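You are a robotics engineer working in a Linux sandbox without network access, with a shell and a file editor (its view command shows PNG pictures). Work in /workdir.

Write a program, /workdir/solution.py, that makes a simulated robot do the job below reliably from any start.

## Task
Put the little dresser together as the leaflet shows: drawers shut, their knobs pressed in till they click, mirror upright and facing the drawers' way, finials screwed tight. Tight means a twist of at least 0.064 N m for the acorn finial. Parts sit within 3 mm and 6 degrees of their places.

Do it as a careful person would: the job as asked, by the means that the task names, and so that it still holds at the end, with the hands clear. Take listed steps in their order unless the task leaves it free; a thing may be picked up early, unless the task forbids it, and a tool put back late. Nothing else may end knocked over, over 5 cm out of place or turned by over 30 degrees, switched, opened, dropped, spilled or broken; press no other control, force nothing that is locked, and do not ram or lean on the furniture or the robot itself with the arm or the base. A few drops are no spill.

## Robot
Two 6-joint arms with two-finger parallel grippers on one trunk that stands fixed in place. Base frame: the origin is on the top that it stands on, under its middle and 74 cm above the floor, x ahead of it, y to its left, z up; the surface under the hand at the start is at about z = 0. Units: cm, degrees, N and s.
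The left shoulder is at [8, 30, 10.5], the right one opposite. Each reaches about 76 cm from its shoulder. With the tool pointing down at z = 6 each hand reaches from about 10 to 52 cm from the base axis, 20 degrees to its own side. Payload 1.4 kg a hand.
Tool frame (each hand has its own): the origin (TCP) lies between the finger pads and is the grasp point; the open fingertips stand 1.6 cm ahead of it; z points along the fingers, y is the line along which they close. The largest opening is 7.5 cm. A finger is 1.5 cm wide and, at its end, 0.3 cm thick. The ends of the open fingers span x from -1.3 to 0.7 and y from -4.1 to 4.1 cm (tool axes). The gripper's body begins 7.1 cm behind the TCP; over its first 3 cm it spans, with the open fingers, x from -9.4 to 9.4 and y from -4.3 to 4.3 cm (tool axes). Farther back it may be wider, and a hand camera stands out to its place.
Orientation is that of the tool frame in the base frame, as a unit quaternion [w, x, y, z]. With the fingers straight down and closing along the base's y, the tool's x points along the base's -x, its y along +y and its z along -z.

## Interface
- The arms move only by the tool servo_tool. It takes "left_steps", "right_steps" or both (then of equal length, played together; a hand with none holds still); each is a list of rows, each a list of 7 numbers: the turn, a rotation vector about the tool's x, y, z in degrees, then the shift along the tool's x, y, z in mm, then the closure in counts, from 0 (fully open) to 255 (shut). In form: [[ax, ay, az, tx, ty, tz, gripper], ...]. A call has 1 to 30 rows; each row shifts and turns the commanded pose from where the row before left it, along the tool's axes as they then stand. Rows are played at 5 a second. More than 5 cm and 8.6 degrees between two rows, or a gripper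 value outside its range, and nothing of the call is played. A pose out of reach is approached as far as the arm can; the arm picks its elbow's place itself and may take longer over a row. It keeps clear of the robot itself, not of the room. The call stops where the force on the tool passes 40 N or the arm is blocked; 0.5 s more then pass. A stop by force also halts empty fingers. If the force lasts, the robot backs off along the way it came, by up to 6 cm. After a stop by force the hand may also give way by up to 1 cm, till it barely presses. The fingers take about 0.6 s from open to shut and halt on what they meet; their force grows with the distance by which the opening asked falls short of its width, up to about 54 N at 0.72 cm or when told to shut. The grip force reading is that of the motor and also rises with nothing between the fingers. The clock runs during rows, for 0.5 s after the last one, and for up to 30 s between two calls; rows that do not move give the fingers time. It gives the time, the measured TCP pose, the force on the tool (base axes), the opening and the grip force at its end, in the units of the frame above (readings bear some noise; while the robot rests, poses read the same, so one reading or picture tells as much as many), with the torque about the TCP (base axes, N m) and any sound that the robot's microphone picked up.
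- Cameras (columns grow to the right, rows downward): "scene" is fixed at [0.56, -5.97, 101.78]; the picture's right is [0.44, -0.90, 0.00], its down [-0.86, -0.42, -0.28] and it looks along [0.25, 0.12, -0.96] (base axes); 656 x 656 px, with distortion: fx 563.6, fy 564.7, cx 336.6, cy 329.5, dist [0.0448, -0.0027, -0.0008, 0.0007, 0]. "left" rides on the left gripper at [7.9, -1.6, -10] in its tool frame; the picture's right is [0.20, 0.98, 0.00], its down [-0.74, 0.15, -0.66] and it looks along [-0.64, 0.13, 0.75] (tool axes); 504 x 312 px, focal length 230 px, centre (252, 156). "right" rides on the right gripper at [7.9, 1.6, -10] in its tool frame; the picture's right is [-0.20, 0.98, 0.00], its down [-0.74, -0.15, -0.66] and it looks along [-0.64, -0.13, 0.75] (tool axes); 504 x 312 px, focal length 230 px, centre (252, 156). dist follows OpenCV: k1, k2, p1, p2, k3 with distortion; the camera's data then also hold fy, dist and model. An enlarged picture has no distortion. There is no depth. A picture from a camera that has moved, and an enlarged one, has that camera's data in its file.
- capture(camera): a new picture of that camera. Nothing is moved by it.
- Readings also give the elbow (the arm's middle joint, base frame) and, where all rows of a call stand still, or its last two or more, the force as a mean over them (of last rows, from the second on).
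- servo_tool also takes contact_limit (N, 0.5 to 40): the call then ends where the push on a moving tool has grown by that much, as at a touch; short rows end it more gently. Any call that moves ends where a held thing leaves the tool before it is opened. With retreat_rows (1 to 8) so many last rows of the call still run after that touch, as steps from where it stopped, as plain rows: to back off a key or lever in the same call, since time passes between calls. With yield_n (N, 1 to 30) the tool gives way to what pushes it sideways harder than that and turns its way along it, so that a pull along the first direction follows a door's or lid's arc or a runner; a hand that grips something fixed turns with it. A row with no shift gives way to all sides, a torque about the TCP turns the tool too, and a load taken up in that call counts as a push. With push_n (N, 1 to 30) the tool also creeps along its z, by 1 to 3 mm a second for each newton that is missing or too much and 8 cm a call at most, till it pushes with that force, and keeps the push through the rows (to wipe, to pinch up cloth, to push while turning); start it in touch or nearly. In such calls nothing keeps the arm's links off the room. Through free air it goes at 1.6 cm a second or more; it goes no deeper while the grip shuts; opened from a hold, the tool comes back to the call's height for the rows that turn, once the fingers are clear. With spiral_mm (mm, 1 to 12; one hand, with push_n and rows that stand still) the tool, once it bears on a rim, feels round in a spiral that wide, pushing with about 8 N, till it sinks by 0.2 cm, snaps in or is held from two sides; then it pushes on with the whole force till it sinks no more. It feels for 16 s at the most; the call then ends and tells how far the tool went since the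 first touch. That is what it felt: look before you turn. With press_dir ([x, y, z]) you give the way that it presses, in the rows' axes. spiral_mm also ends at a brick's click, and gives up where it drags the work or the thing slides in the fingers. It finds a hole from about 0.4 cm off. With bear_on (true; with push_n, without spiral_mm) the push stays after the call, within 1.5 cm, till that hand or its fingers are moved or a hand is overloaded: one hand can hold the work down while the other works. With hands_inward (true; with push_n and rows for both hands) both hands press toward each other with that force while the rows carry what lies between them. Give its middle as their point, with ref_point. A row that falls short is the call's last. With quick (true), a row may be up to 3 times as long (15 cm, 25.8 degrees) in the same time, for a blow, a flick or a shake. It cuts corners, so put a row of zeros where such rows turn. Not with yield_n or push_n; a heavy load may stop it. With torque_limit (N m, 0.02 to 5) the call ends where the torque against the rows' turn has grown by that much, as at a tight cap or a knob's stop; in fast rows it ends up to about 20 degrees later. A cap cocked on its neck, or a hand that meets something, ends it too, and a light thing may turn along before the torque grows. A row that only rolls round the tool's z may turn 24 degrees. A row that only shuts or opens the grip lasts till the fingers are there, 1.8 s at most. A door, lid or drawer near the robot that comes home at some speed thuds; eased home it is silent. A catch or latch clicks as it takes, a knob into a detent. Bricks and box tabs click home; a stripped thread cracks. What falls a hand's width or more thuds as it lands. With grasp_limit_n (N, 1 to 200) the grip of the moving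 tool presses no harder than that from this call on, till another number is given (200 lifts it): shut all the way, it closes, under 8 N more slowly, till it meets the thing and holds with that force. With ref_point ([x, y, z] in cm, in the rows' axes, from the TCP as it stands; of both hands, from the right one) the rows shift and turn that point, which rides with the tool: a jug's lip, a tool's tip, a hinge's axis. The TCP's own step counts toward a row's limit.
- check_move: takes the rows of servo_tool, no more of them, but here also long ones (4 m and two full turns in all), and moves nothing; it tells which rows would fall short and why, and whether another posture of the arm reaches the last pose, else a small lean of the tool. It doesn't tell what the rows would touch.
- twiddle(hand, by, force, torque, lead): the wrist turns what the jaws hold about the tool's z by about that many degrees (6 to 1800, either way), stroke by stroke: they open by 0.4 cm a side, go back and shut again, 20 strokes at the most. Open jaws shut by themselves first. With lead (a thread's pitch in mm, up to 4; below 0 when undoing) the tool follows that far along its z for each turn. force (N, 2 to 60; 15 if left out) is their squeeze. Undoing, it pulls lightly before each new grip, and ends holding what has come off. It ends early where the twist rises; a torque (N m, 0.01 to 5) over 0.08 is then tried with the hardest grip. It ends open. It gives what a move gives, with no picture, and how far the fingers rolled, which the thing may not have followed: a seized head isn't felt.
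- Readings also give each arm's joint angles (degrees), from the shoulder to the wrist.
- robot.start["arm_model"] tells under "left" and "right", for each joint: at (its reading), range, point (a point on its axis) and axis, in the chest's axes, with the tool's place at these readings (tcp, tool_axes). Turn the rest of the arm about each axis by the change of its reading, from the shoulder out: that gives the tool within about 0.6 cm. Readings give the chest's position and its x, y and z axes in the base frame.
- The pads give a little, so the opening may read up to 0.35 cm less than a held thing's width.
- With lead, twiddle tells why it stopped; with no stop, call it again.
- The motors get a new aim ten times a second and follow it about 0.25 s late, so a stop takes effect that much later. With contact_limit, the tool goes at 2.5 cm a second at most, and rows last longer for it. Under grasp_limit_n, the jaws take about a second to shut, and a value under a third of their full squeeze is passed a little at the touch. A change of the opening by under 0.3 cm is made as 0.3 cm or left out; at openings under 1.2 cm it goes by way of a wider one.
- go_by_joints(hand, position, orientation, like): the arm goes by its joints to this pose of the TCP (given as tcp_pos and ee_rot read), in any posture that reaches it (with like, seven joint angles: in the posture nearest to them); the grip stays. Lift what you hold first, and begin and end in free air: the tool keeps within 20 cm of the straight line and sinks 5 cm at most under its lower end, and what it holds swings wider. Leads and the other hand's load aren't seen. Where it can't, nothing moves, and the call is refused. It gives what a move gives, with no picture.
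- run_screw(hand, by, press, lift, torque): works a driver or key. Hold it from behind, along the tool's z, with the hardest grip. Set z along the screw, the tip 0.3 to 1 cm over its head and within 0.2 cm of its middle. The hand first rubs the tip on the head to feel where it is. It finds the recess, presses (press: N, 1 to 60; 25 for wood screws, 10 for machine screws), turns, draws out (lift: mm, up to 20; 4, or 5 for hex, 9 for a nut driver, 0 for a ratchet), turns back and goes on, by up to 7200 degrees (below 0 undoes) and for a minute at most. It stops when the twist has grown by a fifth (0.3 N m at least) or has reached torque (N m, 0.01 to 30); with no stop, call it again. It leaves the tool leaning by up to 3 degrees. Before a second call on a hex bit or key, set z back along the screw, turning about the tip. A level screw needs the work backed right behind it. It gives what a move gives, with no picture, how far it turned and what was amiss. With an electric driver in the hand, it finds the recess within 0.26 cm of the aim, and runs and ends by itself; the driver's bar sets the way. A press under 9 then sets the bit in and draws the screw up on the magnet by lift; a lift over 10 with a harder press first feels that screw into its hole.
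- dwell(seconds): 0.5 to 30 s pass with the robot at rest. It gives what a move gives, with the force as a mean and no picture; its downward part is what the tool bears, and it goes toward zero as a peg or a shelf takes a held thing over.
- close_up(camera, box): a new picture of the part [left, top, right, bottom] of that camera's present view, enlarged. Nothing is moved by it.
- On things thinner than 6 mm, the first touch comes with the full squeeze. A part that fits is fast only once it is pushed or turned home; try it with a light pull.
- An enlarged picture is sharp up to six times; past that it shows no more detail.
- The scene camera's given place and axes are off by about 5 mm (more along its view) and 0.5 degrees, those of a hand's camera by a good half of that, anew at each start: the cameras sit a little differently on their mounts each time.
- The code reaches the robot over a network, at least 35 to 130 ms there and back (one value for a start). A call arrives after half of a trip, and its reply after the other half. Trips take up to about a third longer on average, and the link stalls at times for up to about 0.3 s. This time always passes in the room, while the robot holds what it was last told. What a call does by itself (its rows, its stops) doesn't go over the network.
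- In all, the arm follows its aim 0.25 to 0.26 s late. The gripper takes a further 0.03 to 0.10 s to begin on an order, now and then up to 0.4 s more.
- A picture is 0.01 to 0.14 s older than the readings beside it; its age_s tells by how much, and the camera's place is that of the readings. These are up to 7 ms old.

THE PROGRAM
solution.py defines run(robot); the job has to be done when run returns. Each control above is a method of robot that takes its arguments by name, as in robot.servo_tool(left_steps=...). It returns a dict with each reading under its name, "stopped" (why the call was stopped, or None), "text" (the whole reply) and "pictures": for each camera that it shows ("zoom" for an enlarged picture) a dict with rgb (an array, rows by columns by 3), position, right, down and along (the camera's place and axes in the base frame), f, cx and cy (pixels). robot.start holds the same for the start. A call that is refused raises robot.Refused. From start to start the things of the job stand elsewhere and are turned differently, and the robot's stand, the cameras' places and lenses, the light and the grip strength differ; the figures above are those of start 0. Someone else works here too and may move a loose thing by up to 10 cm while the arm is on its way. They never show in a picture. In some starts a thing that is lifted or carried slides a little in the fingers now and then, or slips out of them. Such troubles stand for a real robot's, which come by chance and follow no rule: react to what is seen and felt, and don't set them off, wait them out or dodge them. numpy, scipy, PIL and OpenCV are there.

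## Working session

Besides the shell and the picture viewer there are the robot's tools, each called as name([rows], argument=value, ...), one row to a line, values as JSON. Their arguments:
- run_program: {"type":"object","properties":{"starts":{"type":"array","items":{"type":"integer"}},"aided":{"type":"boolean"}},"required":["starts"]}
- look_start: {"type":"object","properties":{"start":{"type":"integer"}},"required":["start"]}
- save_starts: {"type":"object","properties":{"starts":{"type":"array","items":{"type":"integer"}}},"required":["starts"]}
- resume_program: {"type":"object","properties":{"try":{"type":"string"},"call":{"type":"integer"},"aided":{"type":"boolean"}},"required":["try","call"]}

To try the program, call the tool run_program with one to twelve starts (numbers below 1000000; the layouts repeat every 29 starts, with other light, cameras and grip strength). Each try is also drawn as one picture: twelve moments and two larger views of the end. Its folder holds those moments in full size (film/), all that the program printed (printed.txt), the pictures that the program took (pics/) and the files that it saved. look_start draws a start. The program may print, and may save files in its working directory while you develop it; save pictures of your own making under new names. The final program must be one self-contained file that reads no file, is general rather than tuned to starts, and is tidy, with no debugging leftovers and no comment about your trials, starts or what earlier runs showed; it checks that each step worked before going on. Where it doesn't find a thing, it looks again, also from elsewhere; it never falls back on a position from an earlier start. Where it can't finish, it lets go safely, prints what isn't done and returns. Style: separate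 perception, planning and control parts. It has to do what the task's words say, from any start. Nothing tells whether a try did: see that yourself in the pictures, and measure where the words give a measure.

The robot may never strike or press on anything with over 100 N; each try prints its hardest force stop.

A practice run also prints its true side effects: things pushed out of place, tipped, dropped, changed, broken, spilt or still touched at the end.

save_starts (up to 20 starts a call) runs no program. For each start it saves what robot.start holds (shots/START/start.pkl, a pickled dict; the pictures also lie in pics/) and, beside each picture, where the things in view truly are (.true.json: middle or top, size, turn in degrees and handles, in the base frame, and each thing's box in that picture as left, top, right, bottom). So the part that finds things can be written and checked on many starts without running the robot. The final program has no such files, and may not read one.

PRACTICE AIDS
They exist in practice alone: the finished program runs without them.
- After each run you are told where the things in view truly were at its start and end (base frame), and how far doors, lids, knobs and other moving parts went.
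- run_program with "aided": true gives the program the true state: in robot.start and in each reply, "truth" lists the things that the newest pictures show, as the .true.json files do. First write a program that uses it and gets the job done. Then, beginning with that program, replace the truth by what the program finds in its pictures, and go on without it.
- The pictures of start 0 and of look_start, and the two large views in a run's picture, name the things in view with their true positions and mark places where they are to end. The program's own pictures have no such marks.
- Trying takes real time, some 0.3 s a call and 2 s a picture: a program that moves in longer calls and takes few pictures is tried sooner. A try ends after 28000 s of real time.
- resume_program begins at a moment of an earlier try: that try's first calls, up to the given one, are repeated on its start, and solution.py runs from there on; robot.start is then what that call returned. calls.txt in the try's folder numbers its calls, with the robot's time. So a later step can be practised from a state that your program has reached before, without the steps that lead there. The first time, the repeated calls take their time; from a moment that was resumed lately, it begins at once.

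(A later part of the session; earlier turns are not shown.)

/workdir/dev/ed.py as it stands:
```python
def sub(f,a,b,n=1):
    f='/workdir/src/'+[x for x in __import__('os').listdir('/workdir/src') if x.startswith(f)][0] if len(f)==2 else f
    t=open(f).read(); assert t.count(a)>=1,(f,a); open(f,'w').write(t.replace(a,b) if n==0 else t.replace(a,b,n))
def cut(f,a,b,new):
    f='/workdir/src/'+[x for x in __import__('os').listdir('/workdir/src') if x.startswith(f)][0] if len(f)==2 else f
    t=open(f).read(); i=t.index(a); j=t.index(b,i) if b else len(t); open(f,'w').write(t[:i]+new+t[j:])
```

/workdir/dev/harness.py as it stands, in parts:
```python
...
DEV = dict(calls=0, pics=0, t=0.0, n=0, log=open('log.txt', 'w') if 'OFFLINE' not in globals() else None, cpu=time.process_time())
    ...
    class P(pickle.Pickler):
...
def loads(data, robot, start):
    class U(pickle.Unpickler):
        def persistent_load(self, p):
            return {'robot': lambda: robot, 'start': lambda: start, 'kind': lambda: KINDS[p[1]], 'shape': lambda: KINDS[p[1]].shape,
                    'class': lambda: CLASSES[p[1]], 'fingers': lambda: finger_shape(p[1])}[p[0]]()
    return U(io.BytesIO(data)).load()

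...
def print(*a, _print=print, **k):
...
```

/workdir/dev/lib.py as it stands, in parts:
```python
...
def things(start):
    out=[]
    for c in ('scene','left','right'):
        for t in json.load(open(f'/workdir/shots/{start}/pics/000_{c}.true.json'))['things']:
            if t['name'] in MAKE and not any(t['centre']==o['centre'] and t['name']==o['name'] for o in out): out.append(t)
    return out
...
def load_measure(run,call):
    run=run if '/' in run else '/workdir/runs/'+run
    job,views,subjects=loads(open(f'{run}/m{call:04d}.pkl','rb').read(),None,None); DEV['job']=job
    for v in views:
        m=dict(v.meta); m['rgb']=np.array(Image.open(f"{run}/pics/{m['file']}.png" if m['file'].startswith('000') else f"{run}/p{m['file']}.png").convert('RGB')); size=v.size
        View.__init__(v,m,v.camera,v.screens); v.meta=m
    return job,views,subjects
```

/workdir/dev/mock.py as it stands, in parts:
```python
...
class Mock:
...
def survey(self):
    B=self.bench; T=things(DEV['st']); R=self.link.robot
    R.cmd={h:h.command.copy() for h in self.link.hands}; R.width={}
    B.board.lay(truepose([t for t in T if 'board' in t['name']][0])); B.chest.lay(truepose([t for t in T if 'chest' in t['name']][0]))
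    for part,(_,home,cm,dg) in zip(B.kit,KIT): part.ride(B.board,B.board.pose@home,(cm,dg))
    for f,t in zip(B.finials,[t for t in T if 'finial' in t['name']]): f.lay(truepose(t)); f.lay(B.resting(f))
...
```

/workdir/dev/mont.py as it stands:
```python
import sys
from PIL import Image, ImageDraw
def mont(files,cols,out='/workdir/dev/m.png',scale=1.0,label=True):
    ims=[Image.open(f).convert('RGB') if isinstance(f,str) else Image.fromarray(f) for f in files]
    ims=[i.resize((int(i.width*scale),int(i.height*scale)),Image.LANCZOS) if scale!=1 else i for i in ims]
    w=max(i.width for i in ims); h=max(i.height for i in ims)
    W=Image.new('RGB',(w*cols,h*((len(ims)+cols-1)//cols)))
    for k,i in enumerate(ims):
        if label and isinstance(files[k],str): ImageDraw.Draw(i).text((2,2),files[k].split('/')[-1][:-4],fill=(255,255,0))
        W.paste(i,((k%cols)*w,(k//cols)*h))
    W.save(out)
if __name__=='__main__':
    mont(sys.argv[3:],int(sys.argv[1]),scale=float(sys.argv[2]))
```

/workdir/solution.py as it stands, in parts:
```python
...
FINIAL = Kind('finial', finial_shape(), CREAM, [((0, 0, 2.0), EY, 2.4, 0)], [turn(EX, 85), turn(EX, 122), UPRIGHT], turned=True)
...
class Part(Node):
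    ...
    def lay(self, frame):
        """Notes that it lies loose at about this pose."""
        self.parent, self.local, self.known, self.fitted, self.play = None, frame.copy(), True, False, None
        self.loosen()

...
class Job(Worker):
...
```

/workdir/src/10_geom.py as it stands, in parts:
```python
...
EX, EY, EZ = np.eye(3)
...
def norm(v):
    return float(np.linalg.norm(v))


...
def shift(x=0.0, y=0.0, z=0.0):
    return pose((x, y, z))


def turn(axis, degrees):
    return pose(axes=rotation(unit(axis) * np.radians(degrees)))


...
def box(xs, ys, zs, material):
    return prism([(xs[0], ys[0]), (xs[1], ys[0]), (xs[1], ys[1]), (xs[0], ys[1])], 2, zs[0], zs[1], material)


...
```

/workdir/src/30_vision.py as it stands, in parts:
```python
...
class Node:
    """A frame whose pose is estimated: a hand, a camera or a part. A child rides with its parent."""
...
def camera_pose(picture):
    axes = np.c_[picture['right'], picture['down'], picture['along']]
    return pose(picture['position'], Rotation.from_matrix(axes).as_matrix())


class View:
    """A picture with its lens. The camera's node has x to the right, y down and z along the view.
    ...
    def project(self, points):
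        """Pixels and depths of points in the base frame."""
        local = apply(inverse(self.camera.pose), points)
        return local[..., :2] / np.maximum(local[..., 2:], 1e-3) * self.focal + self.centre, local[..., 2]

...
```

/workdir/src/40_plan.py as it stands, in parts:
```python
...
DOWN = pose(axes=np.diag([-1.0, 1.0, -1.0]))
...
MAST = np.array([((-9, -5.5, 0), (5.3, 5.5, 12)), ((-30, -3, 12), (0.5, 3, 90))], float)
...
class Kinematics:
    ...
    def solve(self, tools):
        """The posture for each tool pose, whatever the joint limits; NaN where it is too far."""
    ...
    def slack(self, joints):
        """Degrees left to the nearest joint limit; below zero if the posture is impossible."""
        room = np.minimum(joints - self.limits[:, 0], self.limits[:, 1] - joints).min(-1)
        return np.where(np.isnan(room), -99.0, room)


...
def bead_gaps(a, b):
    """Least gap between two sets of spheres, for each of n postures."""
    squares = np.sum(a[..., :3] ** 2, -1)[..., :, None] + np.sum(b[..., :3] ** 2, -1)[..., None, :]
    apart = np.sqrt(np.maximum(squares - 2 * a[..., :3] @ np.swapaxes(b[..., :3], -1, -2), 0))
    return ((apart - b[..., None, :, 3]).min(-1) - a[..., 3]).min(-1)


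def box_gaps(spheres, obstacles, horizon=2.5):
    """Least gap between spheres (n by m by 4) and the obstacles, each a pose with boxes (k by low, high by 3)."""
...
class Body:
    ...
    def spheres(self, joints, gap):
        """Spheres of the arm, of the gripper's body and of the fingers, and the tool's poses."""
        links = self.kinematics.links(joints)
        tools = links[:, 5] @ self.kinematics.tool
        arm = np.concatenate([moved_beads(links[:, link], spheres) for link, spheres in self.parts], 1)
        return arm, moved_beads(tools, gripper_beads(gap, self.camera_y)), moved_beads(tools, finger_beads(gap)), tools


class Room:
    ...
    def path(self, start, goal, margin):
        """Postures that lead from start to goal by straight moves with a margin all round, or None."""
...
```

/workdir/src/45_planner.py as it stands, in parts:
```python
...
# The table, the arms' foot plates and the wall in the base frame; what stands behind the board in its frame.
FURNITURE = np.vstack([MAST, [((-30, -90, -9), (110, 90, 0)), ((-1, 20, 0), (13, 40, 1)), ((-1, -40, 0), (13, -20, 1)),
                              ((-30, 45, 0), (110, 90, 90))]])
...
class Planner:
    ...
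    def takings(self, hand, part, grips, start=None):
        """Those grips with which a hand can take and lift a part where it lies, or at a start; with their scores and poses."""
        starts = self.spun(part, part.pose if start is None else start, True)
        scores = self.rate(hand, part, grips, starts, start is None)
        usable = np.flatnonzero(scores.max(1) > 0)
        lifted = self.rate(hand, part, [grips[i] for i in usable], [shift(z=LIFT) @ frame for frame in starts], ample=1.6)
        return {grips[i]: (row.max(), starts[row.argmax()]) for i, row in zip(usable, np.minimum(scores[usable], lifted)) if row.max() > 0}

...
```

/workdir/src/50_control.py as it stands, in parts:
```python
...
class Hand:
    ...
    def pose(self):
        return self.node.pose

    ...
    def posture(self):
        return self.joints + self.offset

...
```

```bash
cd /workdir/dev; python3 - <<'E'
from lib import *
for s in range(20):
    T=things(s)
    b=[t for t in T if 'board' in t['name']][0]
    print(s,b['centre'],[(t['centre'],t.get('tilt'),t.get('turn')) for t in T if 'finial' in t['name']])
print(T[0])
E
cat lib.py
```

```text
0 [28.7, 3.8, 1.4] [([16.5, -26.1, 1.8], 90, None), ([29.7, -29.8, 1.8], 90, None)]
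1 [30.6, 4.1, 1.4] [([15.8, -25.8, 1.8], 90, None), ([24.4, -21.4, 1.8], 90, None)]
2 [30.0, 2.5, 1.4] [([17.0, -25.3, 1.8], 90, None), ([30.5, -20.1, 1.8], 90, None)]
3 [35.4, 0.9, 1.4] [([23.6, -29.0, 1.8], 90, None), ([20.6, -37.9, 1.2], 90, None)]
4 [30.4, 6.2, 1.4] [([16.3, -20.8, 1.8], 90, None), ([19.2, -34.2, 1.2], 90, None)]
5 [34.5, -0.4, 1.4] [([17.8, -29.3, 1.3], 98, None), ([30.7, -37.2, 1.3], 97, None)]
6 [30.0, 5.5, 1.4] [([13.6, -23.3, 1.2], 90, None), ([27.0, -32.9, 1.2], 90, None)]
7 [30.0, 5.5, 1.4] [([12.6, -18.4, 1.2], 90, None), ([28.7, -33.7, 1.2], 90, None)]
8 [30.0, 5.5, 1.4] [([11.9, -18.6, 1.2], 90, None), ([27.2, -30.8, 1.7], 58, None)]
9 [32.5, 5.0, 1.4] [([21.8, -23.7, 1.8], 90, None), ([31.4, -8.1, 1.8], 90, None)]
10 [31.8, 1.1, 1.4] [([20.3, -30.8, 2.3], 0, None), ([24.4, -39.0, 1.2], 90, None)]
11 [33.5, 2.1, 1.4] [([21.8, -22.6, 1.8], 90, None), ([35.1, -37.5, 1.2], 90, None)]
12 [30.0, 2.1, 1.4] [([14.3, -27.8, 1.7], 57, None), ([23.5, -24.2, 1.8], 90, None)]
13 [30.7, 6.1, 1.4] [([13.7, -21.2, 1.2], 90, None), ([23.9, -32.9, 1.2], 90, None)]
14 [30.0, 5.5, 1.4] [([11.7, -28.8, 1.2], 90, None), ([30.8, -7.2, 1.8], 90, None)]
15 [29.5, 5.8, 1.4] [([18.2, -24.1, 1.8], 90, None), ([29.8, -33.1, 1.2], 90, None)]
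16 [30.0, 5.5, 1.4] [([15.1, -27.5, 1.7], 58, None)]
17 [30.5, -1.3, 1.4] [([12.6, -21.1, 1.2], 90, None), ([29.4, -13.1, 1.8], 90, None)]
18 [30.0, 5.5, 1.4] [([20.9, -23.2, 1.8], 90, None), ([23.5, -32.5, 1.2], 90, None)]
19 [33.6, -1.3, 1.4] [([19.4, -31.0, 1.8], 90, None), ([31.6, -15.5, 1.8], 90, None)]
{'name': 'little teal chest', 'centre': [34.2, -0.5, 4.9], 'size': [22.8, 11.3, 8.6], 'yaw': 173.0, 'tilt': 0, 'foot_top_z': [0.6, 9.2], 'box': [224, 348, 384, 427]}
import sys,pickle,json,time,os,glob
sys.path.insert(0,'/workdir/dev')
for _f in sorted(glob.glob('/workdir/src/*.py')): exec(compile(open(_f).read(),_f,'exec'))
OFFLINE=True
exec(compile(open('/workdir/dev/harness.py').read(),'/workdir/dev/harness.py','exec'))
from mont import mont
np.set_printoptions(precision=2,suppress=True,linewidth=200)
def campose(p):
    R=Rotation.from_matrix(np.c_[p['right'],p['down'],p['along']]).as_matrix(); return pose(p['position'],R)
def draw(view,nodes,scene,up=1,im=None):
    im=cv2.resize(view.rgb,None,fx=up,fy=up,interpolation=cv2.INTER_CUBIC) if im is None else im
    for n in nodes:
        o=Outline(view,n,scene,spacing=6/up,most=3000)
        if len(o.points)==0: continue
        for u in o.in_picture()[0]:
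            x,y=np.round((u+0.5)*up-0.5).astype(int); im[y,x]=(255,255,0) if im[y,x].mean()<150 else (255,0,0)
    return im
MAKE={'little teal chest':'chest','little drawer':'drawer','scalloped rail':'rail','mirror post':'post','arched mirror':'mirror','brass drawer knob':'knob','acorn finial':'finial','dresser project board':'board'}
def truepose(t):
    k=MAKE[t['name']]; c=np.array(t['centre'],float); F=flat(*c,t['yaw'])
    if k=='board': return F@shift(z=-1.4)
    if k=='chest': return F@shift(z=-4.3)
    if k=='drawer': return F@turn(EX,-1.8)@shift(y=-4.3)
    if k=='rail': return F@shift(z=-1.75)
    if k=='post': return F@shift(-0.5,0,-7.75)
    if k=='mirror': return F@shift(z=-7.2)
    if k=='knob': return F@turn(EX,-90)@shift(z=0.7)
    if k=='finial': return F@turn(EX,t['tilt'])@shift(z=-1.7)
def things(start):
    out=[]
    for c in ('scene','left','right'):
        for t in json.load(open(f'/workdir/shots/{start}/pics/000_{c}.true.json'))['things']:
            if t['name'] in MAKE and not any(t['centre']==o['centre'] and t['name']==o['name'] for o in out): out.append(t)
    return out
def why(room,q):
    arm,gr,fi,tools=room.body.spheres(np.atleast_2d(q),room.gap)
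    for nm,s in (('arm',arm[:,3:]),('gripper',gr),('fingers',fi)):
        g=[round(float(box_gaps(s,[o])[0]),1) for o in room.obstacles]; print(nm,g,'other',bead_gaps(s,room.others).round(1),'self',bead_gaps(s,arm[:,:9]).round(1))
from PIL import Image
def load_measure(run,call):
    run=run if '/' in run else '/workdir/runs/'+run
    job,views,subjects=loads(open(f'{run}/m{call:04d}.pkl','rb').read(),None,None); DEV['job']=job
    for v in views:
        m=dict(v.meta); m['rgb']=np.array(Image.open(f"{run}/pics/{m['file']}.png" if m['file'].startswith('000') else f"{run}/p{m['file']}.png").convert('RGB')); size=v.size
        View.__init__(v,m,v.camera,v.screens); v.meta=m
    return job,views,subjects
```

```bash
cd /workdir/dev; cat src_old/../base.py | head -30; sed -n 1,80p ../src/30_vision.py
```

```text
import numpy as np, pickle
from scipy.spatial.transform import Rotation as Rot
np.set_printoptions(precision=2,suppress=True,linewidth=200)
def rv(v): return Rot.from_rotvec(v).as_matrix()
def Rx(a): return rv([np.radians(a),0,0])
def Ry(a): return rv([0,np.radians(a),0])
def Rz(a): return rv([0,0,np.radians(a)])
DOWN=np.diag([-1.,1,-1])
def tool(yaw,tilt=0,roll=0): return Rz(yaw)@Ry(-tilt)@DOWN@Rz(roll)
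def quat(q): return Rot.from_quat([q[1],q[2],q[3],q[0]]).as_matrix()
LOG=[]
class H:
    def __init__(s,robot,side):
        s.r=robot; s.side=side; s.read(robot.start); s.cp=s.p.copy(); s.cR=s.R.copy(); s.g=0
    def read(s,r):
        s.p=np.array(r[s.side+'_tcp_pos']); s.R=quat(r[s.side+'_ee_rot']); s.q=np.array(r[s.side+'_joint angles']); s.last=r
    def go(s,p,R,g=None,step=2.5,hold=0,**kw):
        if g is not None: s.g=g
        p=np.array(p,float); w=Rot.from_matrix(s.cR.T@R).as_rotvec()
        n=int(max(1,np.ceil(np.linalg.norm(p-s.cp)/step),np.ceil(np.degrees(np.linalg.norm(w))/7)))
        rows=[];Rc=s.cR
        for i in range(n):
            rows.append(list(np.degrees(w)/n)+list(Rc.T@(p-s.cp)/n*10)+[s.g]); Rc=Rc@rv(w/n)
        rows+=[[0]*6+[s.g]]*hold
        for i in range(0,len(rows),30):
            r=s.r.servo_tool(**{s.side+'_steps':[[float(x) for x in a] for a in rows[i:i+30]]},**kw)
        s.cp=p; s.cR=R; s.read(r)
        print(s.side,'t',r['t'],'cmd',p,'err',s.p-p,np.degrees(Rot.from_matrix(s.R@R.T).as_rotvec()),'q',s.q,'F',r[s.side+'_force'],r['stopped'],[k for k in r if 'reach' in k])
        return r
    def snap(s,name,box=None,cam=None):


# ======================================================================================================
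# Perception: finding shapes in pictures and fitting their edges
# ======================================================================================================

# Looks of each material: log brightness beside the board's cork, log red over green, log blue over green.
LOOKS = np.array([(-0.1, -0.37, 0.02), (0.48, 0.09, -0.12), (0.21, 0.19, -0.29), (-0.1, 0.24, -0.72),
                  (-0.35, 0.55, 0.06), (0.3, 0.03, -0.03), (0.0, 0.0, 0.0), (-0.8, 0.02, -0.02),
                  (0.0, 0.26, -0.28), (0.24, 0.04, -0.03)], np.float32)
LOOK_SPREADS = np.array([(0.4, 0.12, 0.06), (0.2, 0.035, 0.045), (0.22, 0.04, 0.055), (0.4, 0.08, 0.16),
                         (0.3, 0.1, 0.07), (9, 9, 9), (9, 9, 9), (0.4, 0.05, 0.05),
                         (0.16, 0.04, 0.045), (0.3, 0.035, 0.04)], np.float32)


def twist_matrix(frame):
    """Turns a small step along and about a frame's axes into the step of the frame that it is given in."""
    result = np.zeros((6, 6))
    result[:3, :3] = result[3:, 3:] = frame[:3, :3]
    result[:3, 3:] = np.cross(frame[:3, 3], frame[:3, :3].T).T
    return result


class Node:
    """A frame whose pose is estimated: a hand, a camera or a part. A child rides with its parent."""

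    def __init__(self, name, local=np.eye(4), shape=None, parent=None):
        self.name, self.shape, self.parent = name, shape, parent
        self.local, self.cov = local.copy(), np.zeros((6, 6))

    @property
    def pose(self):
        return self.local if self.parent is None else self.parent.pose @ self.local

    def chain(self):
        return [self] + (self.parent.chain() if self.parent else [])

    def place(self, frame):
        self.local = frame.copy() if self.parent is None else inverse(self.parent.pose) @ frame

    def doubt(self, cm, degrees, about=None):
        """Sets how unsure the pose is, along and about the axes of a frame (by default its own)."""
        spread = np.r_[np.broadcast_to(cm, 3), np.radians(np.broadcast_to(degrees, 3))]
        root = (np.eye(6) if about is None else twist_matrix(inverse(self.pose) @ about)) * spread
        self.cov = root @ root.T


def camera_pose(picture):
    axes = np.c_[picture['right'], picture['down'], picture['along']]
    return pose(picture['position'], Rotation.from_matrix(axes).as_matrix())


class View:
    """A picture with its lens. The camera's node has x to the right, y down and z along the view.

    Screens are spheres that may hide things: the robot's arms."""

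    def __init__(self, picture, camera, screens=np.zeros((0, 4))):
        self.camera, self.screens, self.rgb = camera, screens, np.ascontiguousarray(picture['rgb'])
        self.focal = np.array([picture['f'], picture.get('fy', picture['f'])], float)
        self.centre = np.array([picture['cx'], picture['cy']], float) - 0.5
        if picture.get('dist') is not None:
            lens = np.array([[self.focal[0], 0, self.centre[0]], [0, self.focal[1], self.centre[1]], [0, 0, 1]])
            self.rgb = cv2.undistort(self.rgb, lens, np.asarray(picture['dist'], float))
        self.size = np.array(self.rgb.shape[1::-1])
        smooth = cv2.GaussianBlur(self.rgb.astype(np.float32), (0, 0), 0.7)
        logs = np.log(smooth + 12)
        self.looks = np.dstack([np.log(smooth @ np.float32([0.3, 0.59, 0.11]) + 20),
                                logs[..., 0] - logs[..., 1], logs[..., 2] - logs[..., 1]]).astype(np.float32)

    def frozen(self):
        """The same view, but its camera stays where it is now."""
        view = copy.copy(self)
        view.camera = Node(self.camera.name, self.camera.pose)
        return view

    def project(self, points):
        """Pixels and depths of points in the base frame."""
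        local = apply(inverse(self.camera.pose), points)
        return local[..., :2] / np.maximum(local[..., 2:], 1e-3) * self.focal + self.centre, local[..., 2]
```

```bash
cd /workdir; grep -H "orient finial" runs/*/log.txt | awk -F'[][]' '{print}' | grep -E "\[ ?1[0-6]\.[0-9]* +-2" | cut -c1-150 | head -20; cat dev/ov.py
```

```text
runs/036_start17/log.txt:[348 542s]  orient finial 0.82 [ 12.62 -20.98   1.2 ] [0.64 0.77 0.02] was [-0.07  0.    1.  ]
from lib import *
# ov.py RUN CALL[,CALL..] [up] [cols] [raw]
DEV['verbose']=True
ims=[]; up=float(sys.argv[3]) if len(sys.argv)>3 else 1
for c in sys.argv[2].split(','):
    job,views,subs=load_measure(sys.argv[1],int(c)); B=job.bench
    B.measure(views,subs)
    for v in views:
        im=cv2.resize(v.rgb,None,fx=up,fy=up,interpolation=cv2.INTER_CUBIC)
        if 'raw' not in sys.argv: im=draw(v,B.known(),B.scene(),up,im)
        cv2.putText(im,v.meta['file'],(3,12),0,0.45,(0,255,255)); ims.append(im)
mont(ims,int(sys.argv[4]) if len(sys.argv)>4 else 2,'/workdir/dev/m.png')
```

```bash
cd /workdir; grep -n -B6 -A3 "^\[348 " runs/036_start17/log.txt | cut -c1-170; ls runs/036_start17 | grep -E "^(m03[3-5]|p3[3-5])" | tr '\n' ' '
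```

```text
2-[344 531s]  travel left to [27.79 30.08 19.64] q [  0. -28.  22. -24.   0.   0.] left [-0.01  0.29  0.17  0.6  -0.18  0.12] cpu 0.1
3-[345 537s]  travel right to [ 27.49 -29.88  19.71] q [  0. -28.  22. -24.   0.   0.] left [-0.57  0.02  0.8  -0.65  0.26 -0.4 ] cpu 0.1
4-[345 537s] [(True, array([ 12.73, -21.1 ,  -0.  ])), (False, array([0., 0., 0.]))]
5-[345 537s]   near limit right [41.2 -3.7 28.9 -2.2  6.2 -9.9]
6-[346 542s]  travel right to [ 13.49 -20.34   7.4 ] q [46.  7. 32. -9.  4. -6.] left [ 0.77 -0.47 -0.07  0.    0.1  -0.25] cpu 0.1
7-[347 542s]   measure 1 finial ev 0.71/51 mv 0.42/3.0 hands 0.00/0.0 0.32/0.7 cpu 0.1
8:[348 542s]  orient finial 0.82 [ 12.62 -20.98   1.2 ] [0.64 0.77 0.02] was [-0.07  0.    1.  ]
9:[348 542s]   measure 2 finial ev 0.83/143 mv 0.04/0.2 hands 0.00/0.0 0.03/0.1 cpu 0.1
10:[348 542s] take finial left z [-0.58 -0.41 -0.7 ] x [ 0.33  0.67 -0.66] depth 1.25 score 11.88
11:[348 542s]   near limit right [42.2 -4.2 28.3 -3.2  6.2 -9.9]
12-[349 549s]  travel right to [ 27.43 -29.62  19.3 ] q [  0. -28.  22. -24.   0.   0.] left [-0.93  0.73 -0.63  0.38  0.07  0.57] cpu 0.1
13-[350 550s]   gap left 3.8 None -> 3.91 0.1
14-[352 562s]  travel left to [ 16.99 -17.91   6.7 ] q [-66.  47. -33. -26. -44. -53.] left [ 0.04 -0.2   1.16 -0.94  0.23  0.14] cpu 0.1
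m0347.pkl m0348.pkl m0354.pkl m0356.pkl p347_right.png p348_zoom.png p353_left.png p354_zoom.png p356_zoom.png 
```

```bash
cd /workdir/dev; cat > /tmp/g.py <<'E'
import sys; sys.path.insert(0,'/workdir/dev')
from lib import *
def grid(v,up,z,box=None):
    im=cv2.resize(v.rgb,None,fx=up,fy=up,interpolation=cv2.INTER_CUBIC)
    for x in range(0,21,2):
        for y in range(-42,-15,2):
            u,d=v.project(np.array([x,y,z],float)); 
            if d>0:
                p=tuple(np.round((u+0.5)*up).astype(int)); cv2.circle(im,p,2 if (x%10 or y%10) else 4,(255,0,0) if x!=10 else (0,255,0),-1)
    return im if box is None else im[box[1]*up:box[3]*up,box[0]*up:box[2]*up]
ims=[]
job,views,subs=load_measure('036_start17',354); ims.append(grid(views[0],2,0))
job,views,subs=load_measure('036_start17',347); ims.append(grid(views[0],2,0))
S=pickle.load(open('/workdir/shots/14/start.pkl','rb')); p=S['pictures']['scene']; v=View(p,Node('c',camera_pose(p)))
u=v.project(np.array([9,-30,0.]))[0].astype(int); ims.append(grid(v,5,0,(u[0]-100,u[1]-70,u[0]+100,u[1]+54)))
mont(ims,2,'/workdir/dev/m.png')
E
python3 /tmp/g.py
```

```text
(no output)
```

View /workdir/dev/m.png

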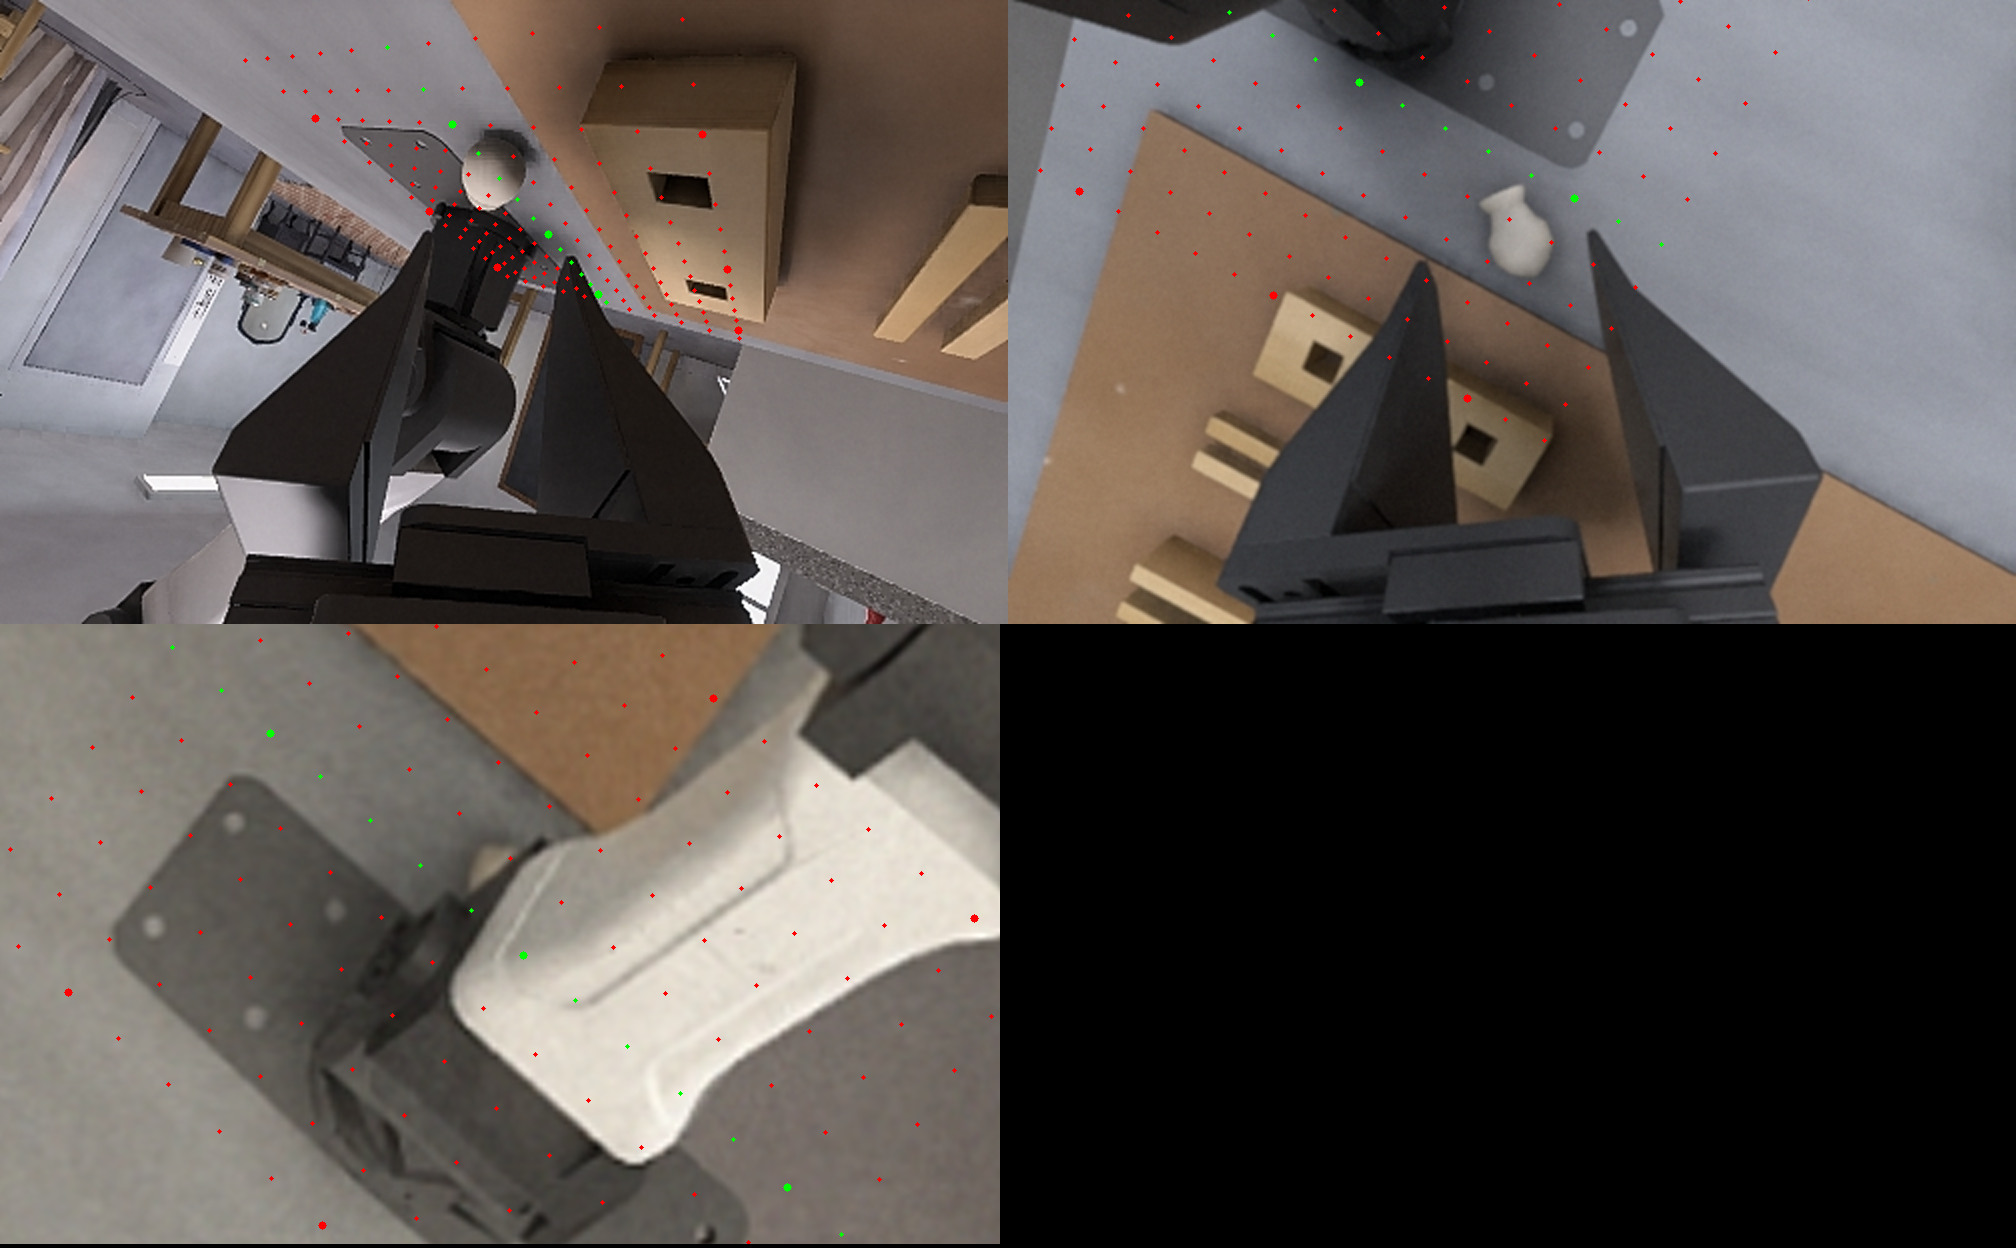

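```bash
cd /workdir/dev; python3 - <<'E'
from ed import *
sub('45',"((-1, 20, 0), (13, 40, 1)), ((-1, -40, 0), (13, -20, 1))","((1, 20, 0), (9.5, 40, 0.5)), ((1, -40, 0), (9.5, -20, 0.5))")
E
cat > /tmp/h.py <<'E'
import sys; sys.path.insert(0,'/workdir/dev')
from mock import *
def setup(st):
    DEV.update(st=st); R=Mock(st); job=DEV['job']=Job(R); job.survey(); return job
job=setup(14); B=job.bench; P=job.planner
print(job.link.right.kinematics.points)
f=B.finials[0]; print(f.middle,f.pose[:3,2])
for yaw in range(0,360,45):
    f.lay(pose(f.middle*(1,1,0))@turn(EZ,yaw)@FINIAL.attitudes[0])
    print(yaw,[len(P.takings(h,f,f.kind.grips+f.kind.rough_grips)) for h in P.hands])
E
python3 /tmp/h.py; python3 - <<'E'
import json
for t in json.load(open('/workdir/shots/14/pics/000_scene.true.json'))['things']:
    if 'finial' in t['name']: print(t)
E
```

```text
[[  5.99 -29.99   6.41]
 [  7.99 -29.99  10.5 ]
 [  7.99 -29.99  36.91]
 [ 32.49 -29.99  42.9 ]
 [ 32.49 -29.99  35.5 ]
 [ 32.49 -29.99  31.97]]
[ 11.7  -28.8    1.21] [0.31 0.95 0.  ]
0 [0, 0]
45 [0, 3]
90 [0, 5]
135 [0, 0]
180 [0, 0]
225 [0, 1]
270 [0, 3]
315 [0, 0]
{'name': 'acorn finial', 'centre': [11.7, -28.8, 1.2], 'size': [2.4, 2.4, 3.4], 'yaw': 162.0, 'tilt': 90, 'foot_top_z': [-0.5, 2.8], 'box': [447, 555, 457, 564]}
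{'name': 'acorn finial', 'centre': [30.8, -7.2, 1.8], 'size': [2.4, 2.4, 3.4], 'yaw': 72.0, 'tilt': 90, 'foot_top_z': [0.4, 3.2], 'box': [411, 372, 432, 390]}
```

```bash
cd /workdir/dev; cat > /tmp/h.py <<'E'
import sys; sys.path.insert(0,'/workdir/dev')
from mock import *
def setup(st):
    DEV.update(st=st); R=Mock(st); job=DEV['job']=Job(R); job.survey(); return job
job=setup(14); B=job.bench; P=job.planner
f=B.finials[0]; c=f.middle
for h in P.hands:
    room=P.room(h,3.8,without=[f],alone=True)
    T=[];par=[]
    for head in range(0,360,10):
        for tilt in range(0,81,10):
            for roll in range(0,360,15):
                t=pose(c)@turn(EZ,head)@turn(EY,-tilt)@DOWN@turn(EZ,roll)@shift(z=-1.0)
                if abs(t[2,1])<0.5: T.append(t); par.append((head,tilt,roll))
    T=np.array(T); par=np.array(par); q=h.kinematics.solve(T); ok=h.slack(T)>3; T,par,q=T[ok],par[ok],q[ok]
    arm,gr,fi,tools=room.body.spheres(q,3.8); hand=np.concatenate([gr,fi[:,::3]],1); bulk=np.concatenate([arm[:,3:],gr],1)
    read=np.concatenate([arm,gr],1)
    terms=np.array([box_gaps(bulk,room.obstacles)-0.3,box_gaps(fi,room.obstacles),bead_gaps(hand,arm[:,:9])+0.3,bead_gaps(np.concatenate([arm,hand],1),room.others)-0.3,1+1.5*(bead_gaps(read,room.guarded)-0.5),1+1.5*box_gaps(read,[(np.eye(4),MAST)])]).T
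    print(h.side,len(T),'pass each',(terms>0.05).sum(0),'all',(terms.min(1)>0.05).sum())
    for i in np.argsort(-terms.min(1))[:14]: print(par[i],'yaxis az %.0f'%(np.degrees(np.arctan2(T[i,1,1],T[i,0,1]))%180),q[i].round(),terms[i].round(1))
E
python3 /tmp/h.py
```

```text
left 543 pass each [138  90 543  36 108 417] all 0
[260  60 330] yaxis az 6 [ -78.   41.    4. -103.  -19.   18.] [-1.  -0.4 29.9 -0.9  0.1  4.8]
[270  60 330] yaxis az 16 [ -80.   39.    8. -107.   -9.   25.] [-1.  -0.4 29.9 -1.2 -0.3  4.8]
[220  40 210] yaxis az 106 [-71.  72. -60. -29. -37.  86.] [-1.  -1.3 26.   0.   0.7  4.8]
[240  30 255] yaxis az 77 [-75.  68. -59. -31. -21.  64.] [-1.3 -0.4 26.3 -0.8 -0.5  4.8]
[280  60 330] yaxis az 26 [ -83.   38.   10. -108.    3.   32.] [-1.  -0.4 29.8 -1.5 -0.9  4.8]
[250  30 270] yaxis az 70 [-76.  61. -48. -39. -16.  60.] [-1.3 -0.4 27.  -1.5 -1.6  4.8]
[240  40 315] yaxis az 7 [-76.  61. -47. -45. -26.   9.] [-0.7 -0.5 22.6 -1.6 -1.7  4.8]
[260  30 270] yaxis az 80 [-77.  55. -35. -48. -11.  70.] [-1.3 -0.4 28.  -1.6 -1.7  4.8]
[250  40 315] yaxis az 17 [-77.  54. -34. -56. -20.  19.] [-1.  -0.5 25.1 -1.6 -1.8  4.8]
[260  30 255] yaxis az 97 [-77.  52. -29. -51. -11.  85.] [-1.8 -0.4 28.1 -0.8 -0.5  4.8]
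[290  60 330] yaxis az 36 [ -86.   38.    9. -107.   14.   38.] [-1.  -0.4 29.7 -1.8 -1.7  4.8]
[270  30 270] yaxis az 90 [-79.  51. -28. -53.  -6.  80.] [-0.2 -0.4 28.3 -1.7 -1.9  4.8]
[270  30 255] yaxis az 107 [-79.  49. -22. -56.  -6.  95.] [-0.7 -0.4 28.3 -1.7 -1.9  4.8]
[230  30 225] yaxis az 99 [-73.  71. -64. -25. -25.  82.] [-1.9 -0.3 25.7 -1.6 -1.8  4.8]
right 3564 pass each [2217 1576  260 3564 3564 3507] all 9
[140  30 180] yaxis az 50 [-24.  -2.  56. -25.   8. -14.] [ 1.9  0.4  0.4 49.6 75.1  4.8]
[170  20 195] yaxis az 66 [ -6. -12.  57. -25.   1. -19.] [ 2.2  0.2  0.2 47.3 71.6  4.8]
[150  30 195] yaxis az 47 [-21.  -1.  55. -24.   5. -23.] [ 1.6  0.1  0.2 48.1 72.9  4.8]
[160  30 195] yaxis az 57 [-14.  -0.  54. -24.   3. -20.] [ 1.3  0.1  0.4 47.9 72.6  4.8]
[170  30 195] yaxis az 67 [ -7.   1.  53. -24.   2. -18.] [ 1.   0.1  0.6 47.8 72.5  4.8]
[180  30 195] yaxis az 77 [  0.   1.  52. -24.   0. -15.] [ 1.   0.1  0.4 47.9 72.5  4.8]
[190  20 210] yaxis az 72 [  3. -12.  57. -25.  -3. -23.] [ 2.2  0.1  0.2 46.3 70.2  4.8]
[200  20 210] yaxis az 82 [  9. -12.  57. -25.  -4. -19.] [ 2.2  0.1  0.5 46.9 71.1  4.8]
[130  30 180] yaxis az 40 [-32.  -4.  57. -25.   9. -16.] [ 1.9  0.4  0.1 49.6 75.1  4.8]
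[150  20 180] yaxis az 60 [-15. -14.  58. -25.   5. -14.] [ 2.2  0.4  0.  48.2 73.   4.8]
[220  20 225] yaxis az 87 [ 17. -14.  57. -25.  -8. -24.] [ 1.4 -0.   0.4 45.1 68.3  4.8]
[210  20 225] yaxis az 77 [ 11. -14.  57. -24.  -6. -27.] [ 2.2 -0.   0.1 45.5 69.   4.8]
[160  30 210] yaxis az 43 [-17.  -2.  55. -23.   1. -33.] [ 1.6 -0.1  0.1 46.6 70.6  4.8]
[170  30 210] yaxis az 53 [-10.  -1.  54. -23.  -0. -30.] [ 1.4 -0.1  0.2 46.2 70.   4.8]
```

```bash
cd /workdir/dev; cat > /tmp/g.py <<'E'
import sys; sys.path.insert(0,'/workdir/dev')
from lib import *
import glob
# find wide hand views that see the right arm's foot from near
best=[]
for f in sorted(glob.glob('/workdir/runs/03[0-9]*/m*.pkl')+glob.glob('/workdir/runs/04*/m*.pkl')):
    try: job,views,subs=loads(open(f,'rb').read(),None,None)
    except Exception as e: continue
    for i,v in enumerate(views):
        if 'zoom' in v.meta.get('file','zoom') or 'scene' in v.meta['file']: continue
        for side,y in (('R',-30),('L',30)):
            u,d=v.project(np.array([[6,y,1.],[8,y,12]]))
            if (d>3).all() and (u>20).all() and (u[:,0]<484).all() and (u[:,1]<200).all(): best.append((round(float(d.mean()),1),f[14:],i,side,v.camera.pose[:3,3].round()))
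best.sort(key=lambda b:b[0])
last=None
for b in best[:400]:
    if last is None or norm(b[4]-last)>4: print(b)
    last=b[4]
E
python3 /tmp/g.py | head -30
```

```text
(29.9, '034_start17/m0370.pkl', 0, 'L', array([ 11., -11.,   7.]))
(39.2, '030_start11/m0060.pkl', 1, 'L', array([ 36., -11.,  11.]))
(40.5, '030_start17/m0034.pkl', 1, 'L', array([ 36., -13.,  19.]))
(46.9, '030_start11/m0133.pkl', 0, 'R', array([32., 24., 24.]))
(58.4, '031_start11/m0235.pkl', 0, 'L', array([ 40., -30.,  18.]))
(60.3, '033_start17/m0215.pkl', 0, 'L', array([ 34., -35.,  18.]))
(61.6, '030_start17/m0084.pkl', 0, 'L', array([ 19., -33.,  20.]))
(63.7, '030_start11/m0015.pkl', 0, 'L', array([ 33., -35.,   6.]))
```

```bash
cd /workdir/dev; cat > /tmp/g.py <<'E'
import sys; sys.path.insert(0,'/workdir/dev')
from lib import *
ims=[]
for run,c,i,side in (('034_start17',370,0,0),('030_start11',60,1,0),('030_start17',34,1,0),('036_start17',354,0,1)):
    job,views,subs=load_measure(run,c); v=views[i]; h=job.link.hands[side]
    y=(30,-30)[side]; up=5
    u=v.project(np.array([7,y,7.]))[0].astype(int); im=cv2.resize(np.clip((v.rgb/255.)**0.6*255,0,255).astype(np.uint8),None,fx=up,fy=up,interpolation=cv2.INTER_CUBIC)
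    arm=h.body.spheres(h.posture[None],4)[0][0][:5]
    for s in arm:
        p,d=v.project(s[:3]); cv2.circle(im,tuple(np.round((p+0.5)*up).astype(int)),int(s[3]/d*v.focal[0]*up),(255,0,0),1)
    im=np.pad(im,((400,400),(400,400),(0,0)))
    ims.append(np.ascontiguousarray(im[u[1]*up+400-330:u[1]*up+400+330,u[0]*up+400-330:u[0]*up+400+330])); print(h.posture.round(), v.camera.pose[:3,3])
mont(ims,2,'/workdir/dev/m.png')
E
python3 /tmp/g.py
```

```text
[  0. -29.  21. -24.   0.  -0.] [ 11.43 -10.89   6.93]
[-39.  -4.  26. -45.   5.  75.] [ 36.16 -11.19  11.06]
[-24.   6.  21. -48. -23.  44.] [ 35.82 -12.59  18.85]
[  1. -29.  22. -24.  -0.  -0.] [24.16 -7.85  8.76]
```

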